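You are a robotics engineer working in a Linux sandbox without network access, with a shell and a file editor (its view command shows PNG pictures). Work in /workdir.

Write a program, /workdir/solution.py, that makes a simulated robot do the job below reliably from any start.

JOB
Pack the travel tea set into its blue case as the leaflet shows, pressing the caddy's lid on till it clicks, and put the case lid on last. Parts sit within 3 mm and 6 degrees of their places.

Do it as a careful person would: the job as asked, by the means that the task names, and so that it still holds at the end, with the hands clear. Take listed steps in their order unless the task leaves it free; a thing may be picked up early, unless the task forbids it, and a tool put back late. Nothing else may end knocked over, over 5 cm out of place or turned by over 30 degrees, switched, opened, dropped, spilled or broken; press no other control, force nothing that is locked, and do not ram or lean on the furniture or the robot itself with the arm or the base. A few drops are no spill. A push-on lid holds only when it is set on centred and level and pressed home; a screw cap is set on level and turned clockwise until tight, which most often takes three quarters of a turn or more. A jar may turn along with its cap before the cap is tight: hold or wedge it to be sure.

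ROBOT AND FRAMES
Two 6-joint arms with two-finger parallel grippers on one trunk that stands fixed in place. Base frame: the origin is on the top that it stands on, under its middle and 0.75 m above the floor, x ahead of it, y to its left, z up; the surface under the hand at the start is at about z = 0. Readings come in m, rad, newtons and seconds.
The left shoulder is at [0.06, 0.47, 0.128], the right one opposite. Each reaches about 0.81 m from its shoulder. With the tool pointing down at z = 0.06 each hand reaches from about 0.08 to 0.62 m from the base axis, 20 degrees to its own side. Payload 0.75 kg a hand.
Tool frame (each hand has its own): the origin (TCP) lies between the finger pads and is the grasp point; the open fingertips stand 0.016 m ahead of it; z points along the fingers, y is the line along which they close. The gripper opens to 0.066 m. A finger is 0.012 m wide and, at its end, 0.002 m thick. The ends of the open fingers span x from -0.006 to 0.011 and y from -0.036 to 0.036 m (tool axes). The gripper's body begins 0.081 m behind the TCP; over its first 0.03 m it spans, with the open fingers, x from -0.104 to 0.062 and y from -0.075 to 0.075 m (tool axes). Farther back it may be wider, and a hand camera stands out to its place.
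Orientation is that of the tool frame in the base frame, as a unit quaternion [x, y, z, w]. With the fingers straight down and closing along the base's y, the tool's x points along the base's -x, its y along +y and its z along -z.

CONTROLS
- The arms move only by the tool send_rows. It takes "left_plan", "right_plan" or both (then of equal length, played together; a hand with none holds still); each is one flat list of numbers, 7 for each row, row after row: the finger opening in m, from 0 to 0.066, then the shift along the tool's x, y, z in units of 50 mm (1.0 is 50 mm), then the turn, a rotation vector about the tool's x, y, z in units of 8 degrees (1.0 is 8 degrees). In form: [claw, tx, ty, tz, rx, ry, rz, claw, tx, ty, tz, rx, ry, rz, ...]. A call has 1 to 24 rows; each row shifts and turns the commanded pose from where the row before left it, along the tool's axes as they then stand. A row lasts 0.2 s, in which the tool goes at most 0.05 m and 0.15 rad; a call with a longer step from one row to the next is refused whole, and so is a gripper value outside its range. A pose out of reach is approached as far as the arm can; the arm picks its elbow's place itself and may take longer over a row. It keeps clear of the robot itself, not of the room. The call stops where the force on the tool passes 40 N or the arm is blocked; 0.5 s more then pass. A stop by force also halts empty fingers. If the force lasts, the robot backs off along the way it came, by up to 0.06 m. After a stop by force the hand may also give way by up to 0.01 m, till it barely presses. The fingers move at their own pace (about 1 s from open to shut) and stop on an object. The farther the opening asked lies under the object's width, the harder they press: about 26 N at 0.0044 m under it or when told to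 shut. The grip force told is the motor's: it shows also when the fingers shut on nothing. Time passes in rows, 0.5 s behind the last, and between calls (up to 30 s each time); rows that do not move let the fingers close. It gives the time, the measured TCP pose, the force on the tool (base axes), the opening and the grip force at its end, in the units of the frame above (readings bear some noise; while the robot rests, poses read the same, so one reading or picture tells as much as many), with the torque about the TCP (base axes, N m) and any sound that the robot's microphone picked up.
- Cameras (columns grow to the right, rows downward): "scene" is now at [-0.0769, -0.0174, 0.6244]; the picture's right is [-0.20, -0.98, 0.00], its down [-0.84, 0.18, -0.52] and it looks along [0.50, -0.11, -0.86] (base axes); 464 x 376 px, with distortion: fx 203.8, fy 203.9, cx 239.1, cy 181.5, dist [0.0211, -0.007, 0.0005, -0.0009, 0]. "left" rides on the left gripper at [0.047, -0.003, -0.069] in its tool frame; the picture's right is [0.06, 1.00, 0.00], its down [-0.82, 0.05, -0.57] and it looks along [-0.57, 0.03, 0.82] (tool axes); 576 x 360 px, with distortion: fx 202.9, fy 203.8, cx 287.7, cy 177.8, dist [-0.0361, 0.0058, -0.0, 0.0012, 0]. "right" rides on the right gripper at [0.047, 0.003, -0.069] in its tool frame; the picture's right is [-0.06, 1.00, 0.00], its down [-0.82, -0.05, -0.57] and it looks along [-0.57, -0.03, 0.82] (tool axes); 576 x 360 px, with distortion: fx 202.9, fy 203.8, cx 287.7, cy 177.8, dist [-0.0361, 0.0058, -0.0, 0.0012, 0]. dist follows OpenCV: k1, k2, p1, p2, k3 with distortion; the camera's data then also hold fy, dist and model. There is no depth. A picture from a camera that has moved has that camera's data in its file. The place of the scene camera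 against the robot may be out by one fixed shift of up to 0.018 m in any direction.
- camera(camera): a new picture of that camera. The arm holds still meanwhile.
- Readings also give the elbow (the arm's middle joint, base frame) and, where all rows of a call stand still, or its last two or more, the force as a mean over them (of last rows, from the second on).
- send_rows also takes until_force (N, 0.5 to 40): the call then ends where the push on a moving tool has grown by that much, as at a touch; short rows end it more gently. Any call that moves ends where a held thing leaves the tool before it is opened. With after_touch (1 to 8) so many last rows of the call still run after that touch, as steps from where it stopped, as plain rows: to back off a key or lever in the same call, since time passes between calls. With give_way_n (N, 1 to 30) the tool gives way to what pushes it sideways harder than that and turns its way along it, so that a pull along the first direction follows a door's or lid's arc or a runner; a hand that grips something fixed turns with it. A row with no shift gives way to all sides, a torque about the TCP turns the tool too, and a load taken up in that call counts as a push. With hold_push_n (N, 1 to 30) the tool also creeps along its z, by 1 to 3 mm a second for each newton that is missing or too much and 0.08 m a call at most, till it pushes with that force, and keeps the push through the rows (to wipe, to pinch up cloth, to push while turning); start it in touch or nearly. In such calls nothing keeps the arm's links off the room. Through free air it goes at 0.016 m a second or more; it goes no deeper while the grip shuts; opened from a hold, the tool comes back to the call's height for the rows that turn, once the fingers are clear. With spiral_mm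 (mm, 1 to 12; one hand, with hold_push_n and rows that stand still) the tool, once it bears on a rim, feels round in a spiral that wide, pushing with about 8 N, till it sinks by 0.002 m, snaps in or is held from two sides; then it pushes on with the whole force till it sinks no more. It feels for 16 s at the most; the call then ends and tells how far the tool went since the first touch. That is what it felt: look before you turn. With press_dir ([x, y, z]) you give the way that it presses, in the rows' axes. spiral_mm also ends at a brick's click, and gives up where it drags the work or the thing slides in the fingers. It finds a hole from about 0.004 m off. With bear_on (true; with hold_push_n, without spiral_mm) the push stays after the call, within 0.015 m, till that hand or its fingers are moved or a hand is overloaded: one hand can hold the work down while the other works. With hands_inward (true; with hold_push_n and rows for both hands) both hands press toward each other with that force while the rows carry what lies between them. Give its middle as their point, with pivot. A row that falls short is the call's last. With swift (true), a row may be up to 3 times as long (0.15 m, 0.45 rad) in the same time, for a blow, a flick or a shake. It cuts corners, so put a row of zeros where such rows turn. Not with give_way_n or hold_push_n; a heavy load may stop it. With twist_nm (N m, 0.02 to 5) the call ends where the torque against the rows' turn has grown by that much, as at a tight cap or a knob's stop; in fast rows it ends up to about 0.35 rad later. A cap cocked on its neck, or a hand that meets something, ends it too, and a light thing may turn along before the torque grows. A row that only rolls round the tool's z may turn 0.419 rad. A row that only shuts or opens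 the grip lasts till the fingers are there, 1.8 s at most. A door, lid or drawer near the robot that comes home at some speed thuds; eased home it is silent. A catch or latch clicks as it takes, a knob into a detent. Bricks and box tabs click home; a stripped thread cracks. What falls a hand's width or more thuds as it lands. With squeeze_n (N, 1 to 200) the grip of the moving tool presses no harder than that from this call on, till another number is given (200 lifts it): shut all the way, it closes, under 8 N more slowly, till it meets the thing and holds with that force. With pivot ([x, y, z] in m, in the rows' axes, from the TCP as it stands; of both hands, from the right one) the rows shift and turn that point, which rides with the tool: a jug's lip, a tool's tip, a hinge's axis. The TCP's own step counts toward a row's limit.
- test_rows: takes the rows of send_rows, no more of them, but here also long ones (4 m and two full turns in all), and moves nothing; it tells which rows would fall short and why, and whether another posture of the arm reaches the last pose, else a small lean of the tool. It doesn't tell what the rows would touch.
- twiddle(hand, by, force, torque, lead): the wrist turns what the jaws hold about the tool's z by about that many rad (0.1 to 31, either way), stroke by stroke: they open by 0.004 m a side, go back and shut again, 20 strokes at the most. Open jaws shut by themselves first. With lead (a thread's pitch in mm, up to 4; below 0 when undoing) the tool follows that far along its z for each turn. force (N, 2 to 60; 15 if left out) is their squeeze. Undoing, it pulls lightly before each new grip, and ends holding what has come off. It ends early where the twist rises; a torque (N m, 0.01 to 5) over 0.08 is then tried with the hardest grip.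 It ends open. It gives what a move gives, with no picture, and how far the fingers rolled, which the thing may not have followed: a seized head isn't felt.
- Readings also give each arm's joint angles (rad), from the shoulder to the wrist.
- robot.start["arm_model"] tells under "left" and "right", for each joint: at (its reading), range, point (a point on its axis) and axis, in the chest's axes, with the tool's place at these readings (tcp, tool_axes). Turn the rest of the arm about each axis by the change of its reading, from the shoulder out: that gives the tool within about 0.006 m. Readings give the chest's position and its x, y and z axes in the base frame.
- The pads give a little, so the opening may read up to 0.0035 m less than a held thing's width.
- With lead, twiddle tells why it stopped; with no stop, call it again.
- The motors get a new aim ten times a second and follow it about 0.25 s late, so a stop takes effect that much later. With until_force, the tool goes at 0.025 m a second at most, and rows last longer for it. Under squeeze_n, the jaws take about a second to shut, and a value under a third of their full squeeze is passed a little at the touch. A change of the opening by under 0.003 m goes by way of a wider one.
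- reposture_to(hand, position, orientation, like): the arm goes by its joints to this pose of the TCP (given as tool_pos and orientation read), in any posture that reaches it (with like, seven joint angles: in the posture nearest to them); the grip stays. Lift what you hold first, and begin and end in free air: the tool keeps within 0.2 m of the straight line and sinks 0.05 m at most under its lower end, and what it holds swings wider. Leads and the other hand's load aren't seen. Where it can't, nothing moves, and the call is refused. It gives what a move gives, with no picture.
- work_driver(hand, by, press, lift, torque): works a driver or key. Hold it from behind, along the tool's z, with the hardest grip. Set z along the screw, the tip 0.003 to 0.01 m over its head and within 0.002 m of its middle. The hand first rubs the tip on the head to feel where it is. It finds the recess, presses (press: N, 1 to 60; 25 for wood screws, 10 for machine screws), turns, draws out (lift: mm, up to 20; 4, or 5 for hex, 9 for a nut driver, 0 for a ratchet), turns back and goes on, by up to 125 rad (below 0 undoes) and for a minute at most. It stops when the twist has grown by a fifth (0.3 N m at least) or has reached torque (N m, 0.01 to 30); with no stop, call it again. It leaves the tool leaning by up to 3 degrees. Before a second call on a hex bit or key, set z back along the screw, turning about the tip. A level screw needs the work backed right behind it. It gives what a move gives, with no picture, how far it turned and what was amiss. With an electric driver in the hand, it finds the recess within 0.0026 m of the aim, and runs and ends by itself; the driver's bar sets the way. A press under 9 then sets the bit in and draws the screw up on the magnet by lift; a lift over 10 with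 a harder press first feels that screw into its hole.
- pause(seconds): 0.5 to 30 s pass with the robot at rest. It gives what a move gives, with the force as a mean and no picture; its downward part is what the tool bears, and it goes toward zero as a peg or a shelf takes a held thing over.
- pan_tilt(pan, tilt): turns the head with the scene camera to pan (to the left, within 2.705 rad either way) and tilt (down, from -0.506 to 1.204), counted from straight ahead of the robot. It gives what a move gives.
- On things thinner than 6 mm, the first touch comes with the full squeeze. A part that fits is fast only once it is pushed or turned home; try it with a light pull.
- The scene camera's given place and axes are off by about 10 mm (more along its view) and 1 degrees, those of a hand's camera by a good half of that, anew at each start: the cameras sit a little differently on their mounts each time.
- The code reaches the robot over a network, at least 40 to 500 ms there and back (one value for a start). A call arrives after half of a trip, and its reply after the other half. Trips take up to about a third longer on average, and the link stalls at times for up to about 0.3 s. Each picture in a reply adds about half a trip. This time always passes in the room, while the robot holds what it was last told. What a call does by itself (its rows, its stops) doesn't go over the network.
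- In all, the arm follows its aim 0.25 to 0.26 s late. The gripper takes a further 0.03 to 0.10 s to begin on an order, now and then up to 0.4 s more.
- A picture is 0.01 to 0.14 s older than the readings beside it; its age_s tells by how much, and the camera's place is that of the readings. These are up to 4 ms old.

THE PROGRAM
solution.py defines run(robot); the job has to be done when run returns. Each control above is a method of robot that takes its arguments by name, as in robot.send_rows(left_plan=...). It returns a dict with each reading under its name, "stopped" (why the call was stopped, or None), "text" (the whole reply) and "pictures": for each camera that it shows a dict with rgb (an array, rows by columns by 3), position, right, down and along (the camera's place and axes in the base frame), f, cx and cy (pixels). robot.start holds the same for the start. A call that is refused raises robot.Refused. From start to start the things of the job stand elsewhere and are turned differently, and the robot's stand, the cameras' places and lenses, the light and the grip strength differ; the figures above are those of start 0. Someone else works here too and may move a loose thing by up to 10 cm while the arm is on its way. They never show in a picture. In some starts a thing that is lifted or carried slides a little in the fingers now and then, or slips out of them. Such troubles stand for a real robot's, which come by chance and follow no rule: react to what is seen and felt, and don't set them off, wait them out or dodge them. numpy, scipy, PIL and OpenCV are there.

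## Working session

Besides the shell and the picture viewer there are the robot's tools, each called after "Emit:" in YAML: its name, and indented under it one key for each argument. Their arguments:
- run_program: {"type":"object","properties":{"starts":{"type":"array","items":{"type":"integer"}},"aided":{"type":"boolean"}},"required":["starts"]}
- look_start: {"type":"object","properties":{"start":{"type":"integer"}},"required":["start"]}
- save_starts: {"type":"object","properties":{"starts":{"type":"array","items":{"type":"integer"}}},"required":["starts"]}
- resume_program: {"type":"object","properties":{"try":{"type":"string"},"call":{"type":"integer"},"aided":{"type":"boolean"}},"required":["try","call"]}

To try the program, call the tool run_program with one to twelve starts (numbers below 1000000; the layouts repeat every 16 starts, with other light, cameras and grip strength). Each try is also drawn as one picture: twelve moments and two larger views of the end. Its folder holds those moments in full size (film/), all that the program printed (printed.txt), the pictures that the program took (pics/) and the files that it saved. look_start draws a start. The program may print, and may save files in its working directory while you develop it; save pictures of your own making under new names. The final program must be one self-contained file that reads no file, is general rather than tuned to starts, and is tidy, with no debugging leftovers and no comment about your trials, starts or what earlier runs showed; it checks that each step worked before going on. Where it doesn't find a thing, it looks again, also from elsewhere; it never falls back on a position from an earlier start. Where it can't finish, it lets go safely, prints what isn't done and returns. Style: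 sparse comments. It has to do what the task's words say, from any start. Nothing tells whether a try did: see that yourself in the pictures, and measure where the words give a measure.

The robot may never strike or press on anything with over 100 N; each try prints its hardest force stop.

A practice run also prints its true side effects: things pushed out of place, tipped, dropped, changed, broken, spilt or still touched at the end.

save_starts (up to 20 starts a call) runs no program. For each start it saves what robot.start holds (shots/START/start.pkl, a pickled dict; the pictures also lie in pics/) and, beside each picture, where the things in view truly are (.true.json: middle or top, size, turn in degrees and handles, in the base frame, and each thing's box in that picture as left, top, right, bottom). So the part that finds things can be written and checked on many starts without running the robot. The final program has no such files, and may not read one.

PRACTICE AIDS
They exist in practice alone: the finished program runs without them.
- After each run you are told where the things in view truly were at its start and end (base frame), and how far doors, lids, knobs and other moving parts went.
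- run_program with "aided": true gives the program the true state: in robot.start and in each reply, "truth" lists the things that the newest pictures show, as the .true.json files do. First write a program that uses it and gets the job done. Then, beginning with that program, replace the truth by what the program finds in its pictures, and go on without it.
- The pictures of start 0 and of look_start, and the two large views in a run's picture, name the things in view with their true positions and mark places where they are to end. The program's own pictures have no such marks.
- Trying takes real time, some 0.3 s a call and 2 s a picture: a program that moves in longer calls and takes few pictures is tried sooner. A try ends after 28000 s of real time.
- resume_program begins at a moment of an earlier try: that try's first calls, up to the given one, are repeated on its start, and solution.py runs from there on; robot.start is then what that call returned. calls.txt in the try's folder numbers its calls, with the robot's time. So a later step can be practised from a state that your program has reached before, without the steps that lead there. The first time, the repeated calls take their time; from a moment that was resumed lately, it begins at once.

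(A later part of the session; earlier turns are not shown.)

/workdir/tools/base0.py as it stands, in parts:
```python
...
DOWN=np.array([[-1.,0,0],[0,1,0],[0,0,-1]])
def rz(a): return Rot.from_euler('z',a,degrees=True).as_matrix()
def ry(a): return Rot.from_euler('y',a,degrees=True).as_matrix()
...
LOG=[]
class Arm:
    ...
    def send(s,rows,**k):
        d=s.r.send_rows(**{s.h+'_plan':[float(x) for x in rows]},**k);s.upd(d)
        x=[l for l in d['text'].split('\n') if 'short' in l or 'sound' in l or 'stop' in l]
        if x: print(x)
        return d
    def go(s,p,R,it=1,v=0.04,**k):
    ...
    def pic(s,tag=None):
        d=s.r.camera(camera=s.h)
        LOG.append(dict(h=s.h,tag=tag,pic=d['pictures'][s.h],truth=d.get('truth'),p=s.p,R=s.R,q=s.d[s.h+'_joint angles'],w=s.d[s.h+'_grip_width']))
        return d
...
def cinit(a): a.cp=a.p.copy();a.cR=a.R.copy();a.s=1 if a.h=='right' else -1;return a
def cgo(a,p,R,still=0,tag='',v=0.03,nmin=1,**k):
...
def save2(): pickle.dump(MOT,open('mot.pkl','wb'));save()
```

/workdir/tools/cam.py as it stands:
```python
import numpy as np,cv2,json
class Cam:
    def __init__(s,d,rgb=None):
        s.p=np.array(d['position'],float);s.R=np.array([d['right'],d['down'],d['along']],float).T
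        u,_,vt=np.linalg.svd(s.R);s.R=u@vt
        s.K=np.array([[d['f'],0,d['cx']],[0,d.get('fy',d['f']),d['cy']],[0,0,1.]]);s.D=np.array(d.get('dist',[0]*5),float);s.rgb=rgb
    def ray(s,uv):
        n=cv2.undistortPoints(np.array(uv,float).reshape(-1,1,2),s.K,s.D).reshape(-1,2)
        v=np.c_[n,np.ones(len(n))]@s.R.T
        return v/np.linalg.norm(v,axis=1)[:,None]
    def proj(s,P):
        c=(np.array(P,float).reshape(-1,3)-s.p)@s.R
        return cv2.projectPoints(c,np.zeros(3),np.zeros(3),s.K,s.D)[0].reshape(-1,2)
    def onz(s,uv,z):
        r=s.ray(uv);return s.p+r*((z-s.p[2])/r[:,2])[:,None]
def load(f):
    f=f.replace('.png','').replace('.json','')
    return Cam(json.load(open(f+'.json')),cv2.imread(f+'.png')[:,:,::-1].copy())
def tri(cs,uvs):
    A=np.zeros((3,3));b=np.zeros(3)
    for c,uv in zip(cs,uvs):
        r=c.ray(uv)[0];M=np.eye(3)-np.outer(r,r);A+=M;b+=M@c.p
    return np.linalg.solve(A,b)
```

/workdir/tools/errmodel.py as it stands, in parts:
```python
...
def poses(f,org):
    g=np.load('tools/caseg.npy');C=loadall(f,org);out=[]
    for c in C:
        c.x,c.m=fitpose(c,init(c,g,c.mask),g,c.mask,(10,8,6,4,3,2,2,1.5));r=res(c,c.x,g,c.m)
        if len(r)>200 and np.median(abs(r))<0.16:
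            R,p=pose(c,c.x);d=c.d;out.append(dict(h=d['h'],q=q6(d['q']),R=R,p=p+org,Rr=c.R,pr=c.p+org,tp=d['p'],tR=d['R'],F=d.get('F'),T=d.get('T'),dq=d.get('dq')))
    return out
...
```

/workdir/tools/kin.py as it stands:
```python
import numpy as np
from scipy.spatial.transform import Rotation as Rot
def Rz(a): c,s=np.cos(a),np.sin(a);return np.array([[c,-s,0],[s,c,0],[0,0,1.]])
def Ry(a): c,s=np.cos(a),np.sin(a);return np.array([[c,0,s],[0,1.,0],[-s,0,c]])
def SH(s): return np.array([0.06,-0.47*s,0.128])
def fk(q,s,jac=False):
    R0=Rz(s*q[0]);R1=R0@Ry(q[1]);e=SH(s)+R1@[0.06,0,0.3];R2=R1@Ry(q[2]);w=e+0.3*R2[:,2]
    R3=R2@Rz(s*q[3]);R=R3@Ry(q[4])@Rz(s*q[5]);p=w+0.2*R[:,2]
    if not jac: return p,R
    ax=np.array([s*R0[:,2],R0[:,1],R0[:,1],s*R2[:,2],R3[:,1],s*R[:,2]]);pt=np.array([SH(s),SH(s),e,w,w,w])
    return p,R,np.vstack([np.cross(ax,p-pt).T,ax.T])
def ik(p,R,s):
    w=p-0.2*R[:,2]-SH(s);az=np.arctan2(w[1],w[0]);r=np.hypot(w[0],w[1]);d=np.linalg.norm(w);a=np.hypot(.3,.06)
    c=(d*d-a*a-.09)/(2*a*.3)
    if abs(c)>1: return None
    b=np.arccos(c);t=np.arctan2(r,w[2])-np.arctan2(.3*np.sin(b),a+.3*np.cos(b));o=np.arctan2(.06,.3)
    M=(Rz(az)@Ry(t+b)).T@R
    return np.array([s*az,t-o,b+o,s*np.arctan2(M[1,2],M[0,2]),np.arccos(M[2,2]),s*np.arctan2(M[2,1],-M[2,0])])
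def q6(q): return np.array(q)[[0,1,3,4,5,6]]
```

View /workdir/v/a.png

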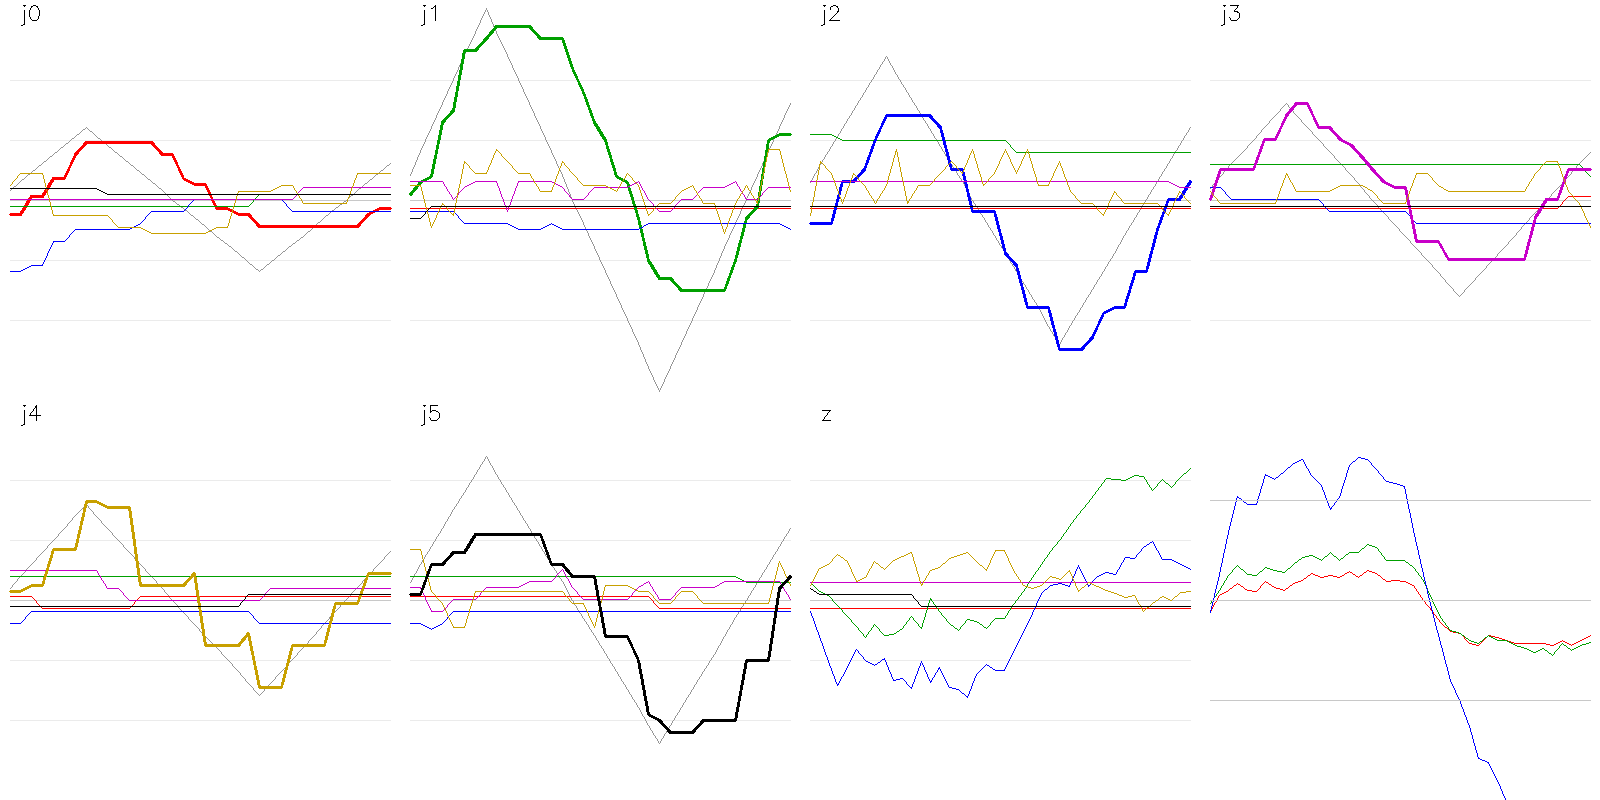

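View /workdir/v/b.png

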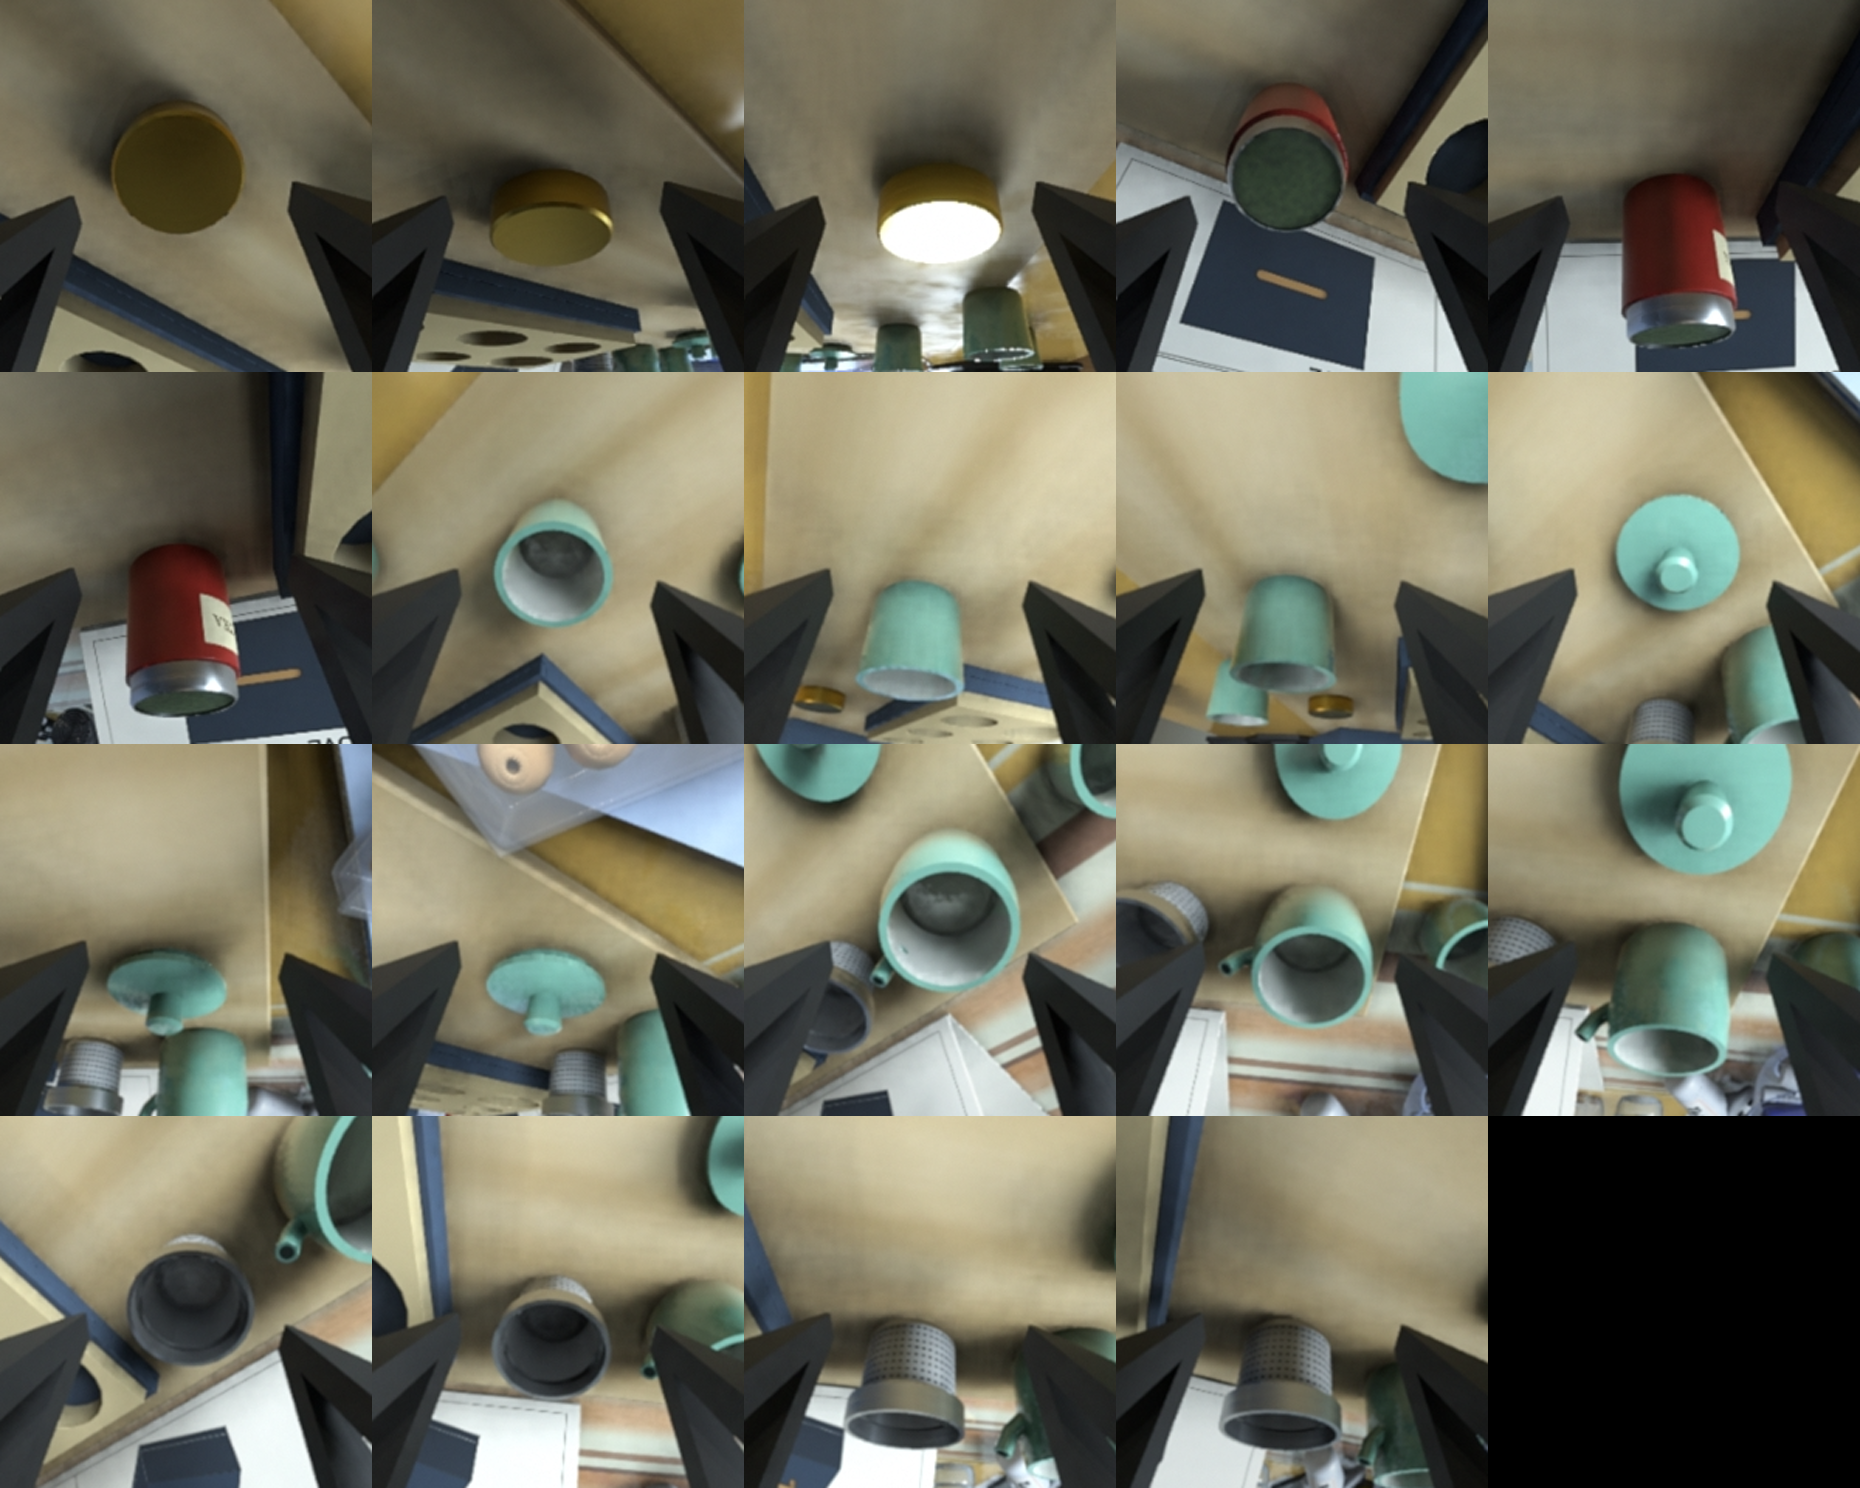

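```bash
cd /workdir; cat > tools/cal0.py <<'E'
import sys,pickle;sys.path.insert(0,'tools')
from kin import *
from cam import *
from scipy.optimize import least_squares
def calib(f):
  P=pickle.load(open(f+'/poses.pkl','rb'));out={}
  for h,s in(('left',-1),('right',1)):
    E=[d for d in P if d['h']==h]
    Rm=Rot.from_matrix([d['tR'].T@d['Rr'] for d in E]).mean().as_matrix();pm=np.mean([d['tR'].T@(d['pr']-d['tp']) for d in E],0)
    def f(x,pr,Rr,Rm=Rm,pm=pm,s=s):
        q=ik(pr-Rr@Rm.T@pm,Rr@Rm.T,s);p,R=fk(q+x[:6],s)
        B=Rot.from_rotvec(x[15:18]).as_matrix();p=B@(p-SH(s))+SH(s)+x[12:15];R=B@R
        return p+R@(pm+x[6:9]),R@Rot.from_rotvec(x[9:12]).as_matrix()@Rm,p,R
    def r(x):
        o=[]
        for d in E:
            pc,Rc,_,_=f(x,d['pr'],d['Rr']);o.append(np.r_[(pc-d['p'])*1000,Rot.from_matrix(Rc@d['R'].T).as_rotvec()*200])
        return np.array(o)
    x=least_squares(lambda x:np.r_[r(x).ravel()/.3,x[:6]/.05,x[6:9]/.005,x[9:12]/.01,x[12:15]/.005,x[15:18]/.02],np.zeros(18)).x
    out[h]=lambda pr,Rr,f=f,x=x:f(x,pr,Rr)
  return out
def cams(f,cal):
    C=[]
    for d in pickle.load(open(f,'rb')):
        c=Cam(d['pic'],d['pic']['rgb']);c.p,c.R,c.tp,c.tR=cal[d['h']](c.p,c.R);c.d=d;C.append(c)
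    return C
E
python3 - <<'E'
import sys;sys.path.insert(0,'tools')
from cal0 import *
C=cams('runs/006_start0/log.pkl',calib('runs/005_start0'))
pos=dict(gold=[.212,-.078],caddy=[.413,-.193],cup=[.225,.119],plid=[.3,.205],pot=[.385,.2045],str=[.385,.125])
ims=[]
for k in (7,10,12,15,19,22):
    c=C[k];o=np.r_[pos[c.d['tag']],0.009];v=o-c.p;v[2]=0;v/=np.linalg.norm(v);u=np.cross(v,[0,0,1])
    X,Z=np.meshgrid((np.arange(600)-300)/7000,(560-np.arange(640))/7000)
    uv=c.proj(o+X.reshape(-1,1)*u+Z.reshape(-1,1)*[0,0,1]).reshape(640,600,2).astype(np.float32)
    im=cv2.remap(c.rgb[:,:,::-1],uv[...,0],uv[...,1],cv2.INTER_CUBIC)
    for z in range(0,80,10): im[560-z*7,::4]=255
    for x in range(-30,40,10): im[::4,300+x*7]=255
    ims.append(im)
cv2.imwrite('v/a.png',np.vstack([np.hstack(ims[:3]),np.hstack(ims[3:])]))
E
```

```text
(no output)
```

View /workdir/v/a.png

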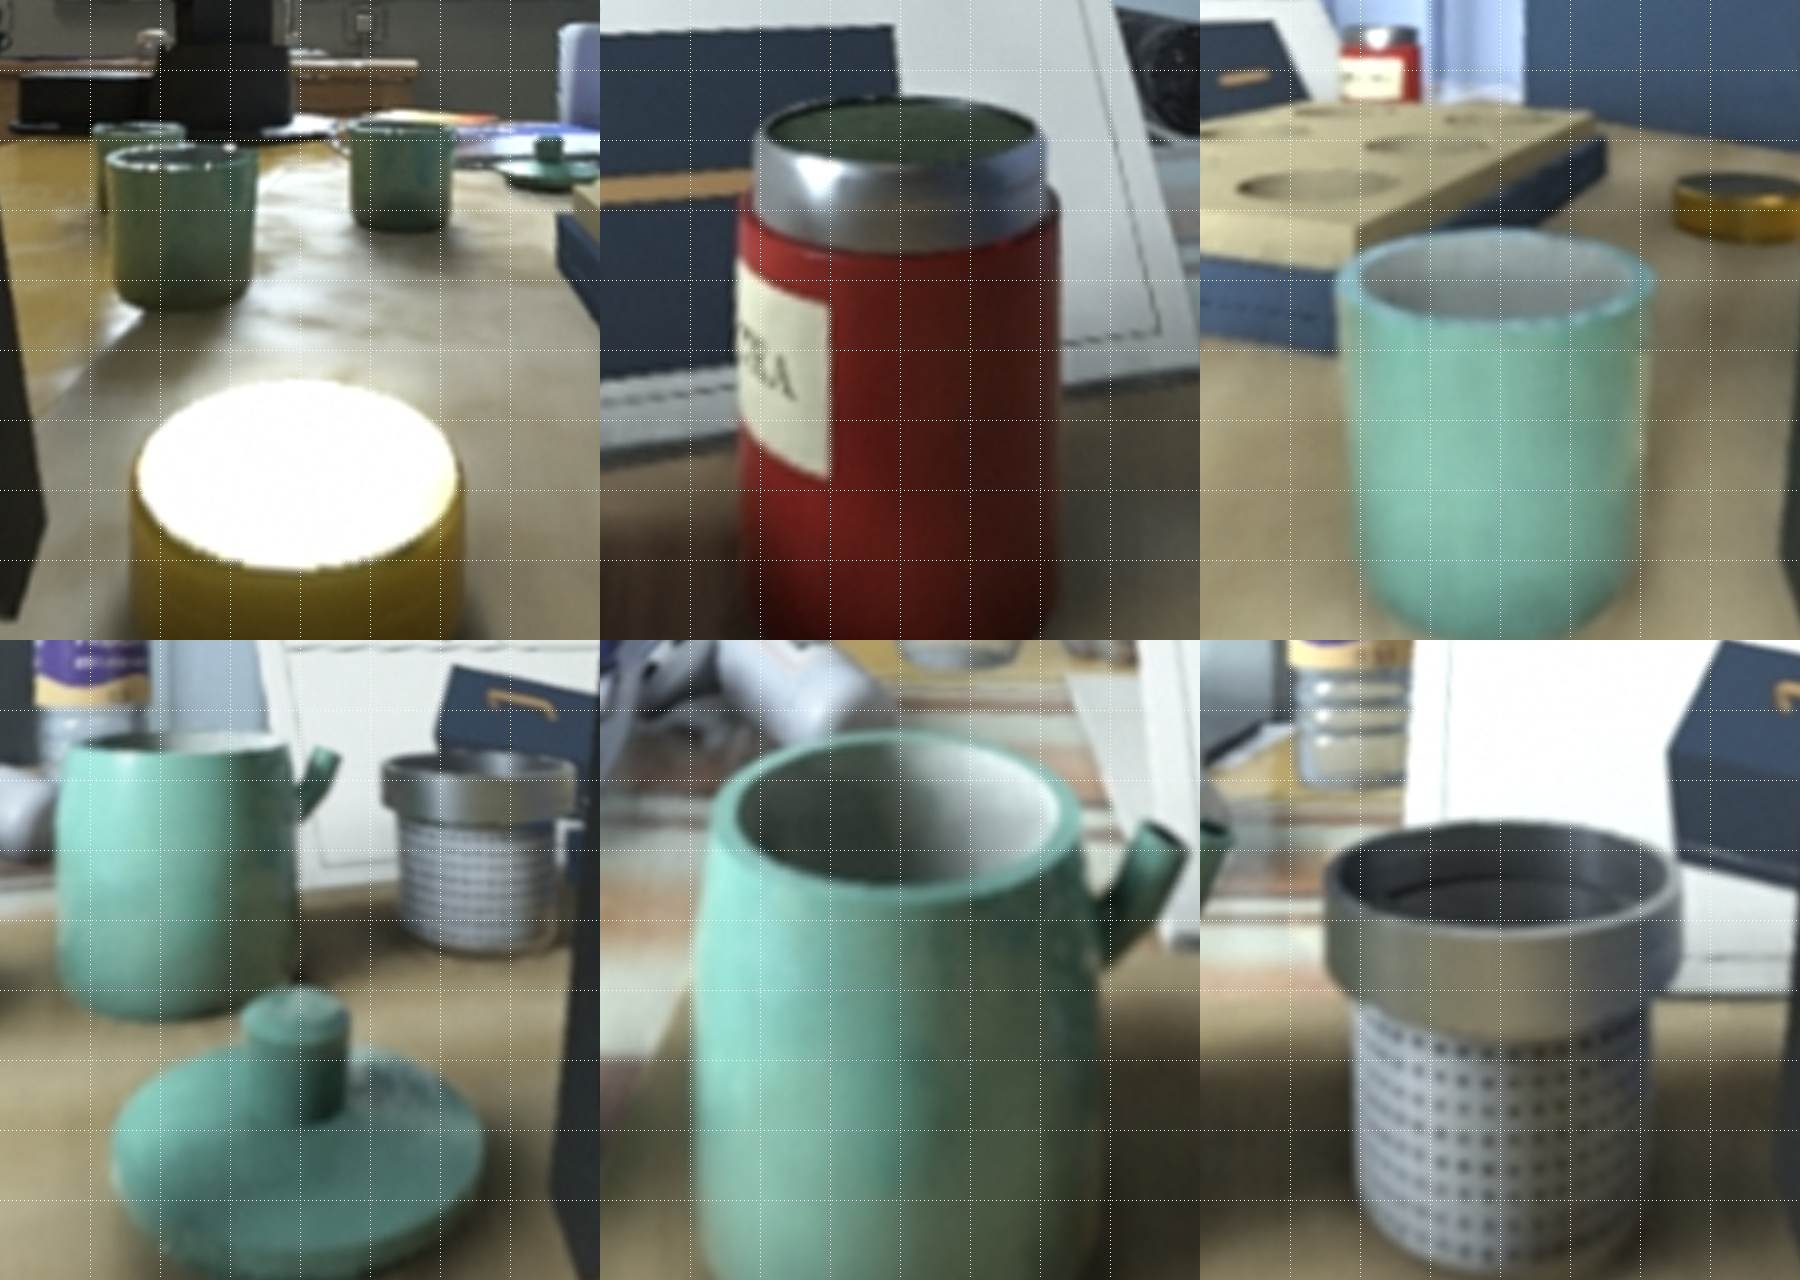

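```bash
cd /workdir
cat tools/kin.py tools/base0.py > solution.py; cat >> solution.py <<'E'
def run(robot):
    L,R=cinit(Arm(robot,'left')),cinit(Arm(robot,'right'))
    cgo(L,[0.3,0.25,0.22],DOWN)
    cgo(R,[0.32,-0.1,0.17],DOWN)
    cgo(L,[0.32,0.14,0.25],rz(-90)@ry(-55)@DOWN)
    for yaw in (0,45,90,135,180):
        cgo(R,[0.32,-0.08,0.17],rz(yaw)@DOWN);L.pic('grip');LOG[-1]['other']=(R.p,R.R)
    cgo(R,[0.3,-0.2,0.2],rz(45)@DOWN)
    cgo(L,[0.25,0.2,0.2],rz(-130)@ry(-45)@DOWN);L.pic('pole')
    cgo(L,[0.12,0.25,0.2],rz(-110)@ry(-45)@DOWN);L.pic('pole')
    cgo(L,[0.25,0.3,0.2],rz(-45)@DOWN)
    R.g=0.0
    cgo(R,[0.23,-0.16,0.12],rz(60)@DOWN)
    cgo(R,[0.23,-0.16,0.045],rz(60)@DOWN)
    for z in list(np.arange(0.04,-0.012,-0.004))+list(np.arange(-0.008,0.05,0.008)):
        cgo(R,[0.23,-0.16,z],rz(60)@DOWN,still=2);print(round(z,3),R.p,R.d['right_force'],R.d['stopped'])
        if R.d['stopped']: break
    R.go([0.23,-0.16,0.06],rz(60)@DOWN,2)
    R.go([0.23,-0.16,0.045],rz(60)@DOWN)
    d=R.go([0.23,-0.16,0.0],rz(60)@DOWN,v=0.003,until_force=4);print(d['text'])
    R.send([0,0,0,0,0,0,0]*3);print(R.p,R.d['right_force'])
    d=R.send([0,0,0,0,0,0,0]*10,hold_push_n=20);print(d['text'])
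    R.send([0,0,0,0,0,0,0]*3);print(R.p,R.d['right_force'])
    R.send([0,0,0,-0.4,0,0,0]*1);print(R.p,R.d['right_force'])
    R.go([0.23,-0.16,0.15],rz(60)@DOWN,2)
    save2()
E
```

```text
(no output)
```

Emit:
run_program:
  starts: [0]

```text
start 0: the program ran to its end; ended at 54 s after 41 calls; force stops 1, the hardest at 44 N; side effects: none; picture: runs/007_start0/film.png
truly, at the start (base frame, m): green tea cup middle [0.225, 0.119, 0.029], turned -165.0 degrees; green tea cup middle [0.095, 0.165, 0.02], turned 20.0 degrees; green tea cup middle [0.162, 0.027, 0.029], turned 161.0 degrees; green tea cup middle [0.378, 0.29, 0.02], turned 39.0 degrees; green travel teapot middle [0.385, 0.198, 0.037], turned -90.0 degrees; steel tea strainer middle [0.385, 0.125, 0.033], turned -90.0 degrees; green teapot lid middle [0.3, 0.205, 0.023], turned -90.0 degrees; red tea caddy middle [0.413, -0.193, 0.04], turned 172.0 degrees; blue case lid middle [0.255, -0.351, 0.069], turned 149.0 degrees; gold caddy lid middle [0.212, -0.078, 0.017], turned -132.0 degrees; tea set case middle [0.35, -0.04, 0.023], turned -90.0 degrees; tea set work board middle [0.3, -0.07, 0.005], turned -90.0 degrees; wooden bead middle [0.243, 0.28, 0.021], turned 10.0 degrees; wooden bead middle [0.251, 0.293, 0.021], turned 135.0 degrees; wooden bead middle [0.229, 0.287, 0.021], turned -14.0 degrees; tea set leaflet middle [0.552, -0.06, 0.133], turned -90.0 degrees
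truly, at the end (base frame, m): green tea cup middle [0.226, 0.12, 0.029], turned -165.0 degrees; green tea cup middle [0.095, 0.165, 0.02], turned 20.0 degrees; green tea cup middle [0.162, 0.028, 0.029], turned 161.0 degrees; green tea cup middle [0.378, 0.29, 0.02], turned 39.0 degrees; green travel teapot middle [0.386, 0.199, 0.037], turned -90.0 degrees; steel tea strainer middle [0.386, 0.126, 0.033], turned -90.0 degrees; green teapot lid middle [0.301, 0.206, 0.023], turned -90.0 degrees; red tea caddy middle [0.413, -0.192, 0.04], turned 172.0 degrees; blue case lid middle [0.255, -0.35, 0.069], turned 149.0 degrees; gold caddy lid middle [0.212, -0.077, 0.017], turned -132.0 degrees; case lid middle [0.234, 0.331, 0.029], turned to -0.0 degrees (shut 0.0, open 170.0); bead case middle [0.234, 0.331, 0.021], turned -117.0 degrees; tea set work board middle [0.3, -0.069, 0.005], turned -90.0 degrees; upper notebook cover middle [0.287, 0.363, 0.014], turned to -0.0 degrees (shut 0.0, open 178.0); notebook middle [0.287, 0.363, 0.01], turned -72.0 degrees; lower notebook cover middle [0.285, 0.361, 0.007], turned to -0.0 degrees (shut 0.0, open 178.0)
truly, parts that move: case lid turns from 0 (shut) to 170 (open) degrees: -0 at the start, -0 to -0 on the way, -0 at the end; upper notebook cover turns from 0 (shut) to 178 (open) degrees: -0 at the start, -0 to -0 on the way, -0 at the end; lower notebook cover turns from 0 (shut) to 178 (open) degrees: -0 at the start, -0 to -0 on the way, -0 at the end
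0.301, 0.2]
left_orientation: [0.385, 0.923, -0.001, 0.003]
left_force: [-1.6, 1.1, 0.0]
left_wrist_torque: [0.06, 0.05, -0.07]
left_grip_width: 0.0659
left_grip_force: 0.1
left_joint angles: [0.728, -0.347, 0.0, 2.021, 0.0, 1.461, -0.063]
left_elbow: [0.0258, 0.5029, 0.4298]
right_tool_pos: [0.2309, -0.1593, 0.0256]
right_orientation: [-0.499, 0.867, 0.002, 0.004]
right_force: [-3.0, -3.5, 0.6]
right_wrist_torque: [0.04, -0.07, -0.08]
right_grip_width: 0.0002
right_grip_force: 0.0
right_joint angles: [1.068, 0.197, 0.0, 2.04, 0.0, 0.897, 0.023]
right_elbow: [0.1171, -0.3683, 0.4123]
right joints allow a turn about the tool's z of: [2.967, -2.967]
chest position: [-0.0001, 0.0001, 0.1281]
chest axes: [[1.0, 0.0, 0.0], [0.0, 1.0, 0.0], [0.0, 0.0, 1.0]]
head pan, tilt: [-0.206, 1.03]
stops so far: 1, the hardest at 44 N
stopped in row 13 (right hand): the force on the tool changed by as much as was asked; the commanded pose now lies on the row's line, as far along as the tool got
['stops so far: 1, the hardest at 44 N']
[ 0.2295 -0.1611  0.0256] [-4.1, -6.0, -0.3]
['stops so far: 1, the hardest at 44 N']
t: 50.2
left_tool_pos: [0.2496, 0.301, 0.2]
left_orientation: [0.385, 0.923, -0.001, 0.003]
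left_force: [0.1, 0.5, 0.0]
left_mean force: [-0.3, 0.78, 0.33]
left_wrist_torque: [0.03, 0.08, -0.09]
left_grip_width: 0.0659
left_grip_force: 0.0
left_joint angles: [0.728, -0.347, 0.0, 2.021, 0.0, 1.461, -0.063]
left_elbow: [0.0258, 0.5029, 0.4298]
right_tool_pos: [0.2301, -0.1601, 0.0253]
right_orientation: [-0.501, 0.866, 0.001, 0.0]
right_force: [-3.7, -6.4, 22.8]
right_mean force: [-4.38, -7.92, 20.78]
right_wrist_torque: [-0.49, 0.35, 0.06]
right_grip_width: 0.0002
right_grip_force: 0.1
right_joint angles: [1.068, 0.197, 0.0, 2.039, 0.002, 0.902, 0.017]
right_elbow: [0.1198, -0.3662, 0.4111]
right joints allow a turn about the tool's z of: [2.967, -2.967]
chest position: [-0.0001, 0.0001, 0.1281]
chest axes: [[1.0, 0.0, 0.0002], [0.0, 1.0, -0.0001], [-0.0002, 0.0001, 1.0]]
head pan, tilt: [-0.206, 1.03]
stops so far: 1, the hardest at 44 N
['stops so far: 1, the hardest at 44 N']
[ 0.2301 -0.1601  0.0253] [-4.0, -7.8, 22.4]
['stops so far: 1, the hardest at 44 N']
[ 0.2288 -0.1635  0.0279] [-0.5, -0.8, -5.3]
['stops so far: 1, the hardest at 44 N']
right [ 0.23 -0.16  0.15] err [ 0.8 -0.5 -1.4] [0.  0.  0.1] [0.1, -1.3, -5.1] None
['stops so far: 1, the hardest at 44 N']
right [ 0.23 -0.16  0.15] err [-0.1 -0.4  0.9] [-0.06  0.1   0.1 ] [0.0, -0.1, -5.0] None
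```

```bash
cd /workdir; head -24 runs/007_start0/printed.txt | cut -c1-300; python3 - <<'E'
import sys;sys.path.insert(0,'tools')
from cal0 import *
cal=calib('runs/005_start0')
C=cams('runs/007_start0/log.pkl',cal)
ims=[]
for c in C[:5]:
    p,R=c.d['other'];Rm=np.array([[-.06,-.82,-.57],[1,-.05,-.03],[0,-.57,.82]]);
    v=p-c.p;v[2]=0;v/=np.linalg.norm(v);u=np.cross(v,[0,0,1])
    X,Z=np.meshgrid((np.arange(600)-300)/2500,(620-np.arange(700))/2500)
    uv=c.proj(p+X.reshape(-1,1)*u+Z.reshape(-1,1)*[0,0,1]).reshape(700,600,2).astype(np.float32)
    im=cv2.remap(c.rgb[:,:,::-1],uv[...,0],uv[...,1],cv2.INTER_CUBIC);im=(255*(im/255.)**.5).astype(np.uint8)
    for z in range(-20,240,20): im[620-int(z*2.5),::5]=(0,0,255)
    for x in range(-100,120,20): im[::5,300+int(x*2.5)]=(0,0,255)
    ims.append(im);print(c.p,p,u@R)
im=np.zeros_like(ims[0]);im[:350,:576]=C[5].rgb[:350,:,::-1];im[350:,:576]=C[6].rgb[:350,:,::-1];ims.append(im)
cv2.imwrite('v/a.png',np.vstack([np.hstack(ims[:3]),np.hstack(ims[3:])]))
E
```

```text
0.04 [ 0.2322 -0.1571  0.0461] [1.3, 1.2, 2.8] None
0.036 [ 0.232  -0.1576  0.042 ] [0.0, 2.1, 3.0] None
0.032 [ 0.2317 -0.1578  0.0375] [0.5, 2.3, 2.9] None
0.028 [ 0.232  -0.1576  0.0329] [0.8, 2.4, 3.2] None
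0.024 [ 0.2318 -0.1577  0.0293] [0.1, 0.8, 3.0] None
0.02 [ 0.2321 -0.1573  0.0258] [0.2, 1.6, 5.6] None
0.016 [ 0.2321 -0.1572  0.0258] [-0.1, -1.1, 14.3] None
0.012 [ 0.2321 -0.1572  0.0258] [-3.0, -4.3, 23.0] None
0.008 [ 0.2321 -0.1572  0.0258] [-3.5, -5.9, 29.6] None
['stops so far: 1, the hardest at 44 N', 'stopped in row 3 (right hand): the force on the tool passed its limit at 44 N (the readings are from after the stop); the commanded pose is now the measured one']
0.004 [ 0.2307 -0.1559  0.0255] [-0.4, 0.7, -0.2] stopped in row 3 (right hand): the force on the tool passed its limit at 44 N (the readings are from after the stop); the commanded pose is now the measured one
['stops so far: 1, the hardest at 44 N']
right [ 0.23 -0.16  0.06] err [-1.  -3.4 -6.2] [-0.95  0.51 -0.25] [-0.9, -0.3, -4.2] None
['stops so far: 1, the hardest at 44 N']
right [ 0.23 -0.16  0.06] err [-0.1 -2.1 -0.3] [-0.43  0.28 -0.25] [0.9, -1.2, -3.6] None
['stops so far: 1, the hardest at 44 N']
right [ 0.23  -0.16   0.045] err [ 4.5  6.4 11.1] [ 1.97 -1.11 -0.25] [2.0, 0.2, 2.6] None
['stops so far: 1, the hardest at 44 N', "stopped in row 13 (right hand): the force on the tool changed by as much as was asked; the commanded pose now lies on the row's line, as far along as the tool got"]
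right [ 0.23 -0.16  0.  ] err [ 0.9  0.7 25.6] [ 0.43 -0.28 -0.16] [-3.0, -3.5, 0.6] stopped in row 13 (right hand): the force on the tool changed by as much as was asked; the commanded pose now lies on the row's line, as far along as the tool got
t: 46.4
left_tool_pos: [0.2495, 0.301, 0.2]
left_orientation: [0.385, 0.923, -0.001, 0.003]
left_force: [-1.6, 1.1, 0.0]
left_wrist_torque: [0.06, 0.05, -0.07]
[0.31547761 0.23914813 0.24964322] [ 0.3185 -0.0834  0.1712] [ 0.9999836  -0.00537206  0.0019852 ]
[0.31578014 0.23904974 0.24993429] [ 0.3194 -0.0822  0.1707] [ 0.7221727   0.6917103  -0.00185973]
[0.31577814 0.23895047 0.2504257 ] [ 0.3196 -0.0817  0.1704] [0.0204026  0.99979081 0.00143709]
[0.31608025 0.23895189 0.2506203 ] [ 0.3197 -0.0817  0.1707] [-0.69042424  0.72340426  0.00079771]
[0.31628187 0.23885313 0.25081452] [ 0.3208 -0.0807  0.1707] [-0.99978913  0.02012843 -0.00406791]
```

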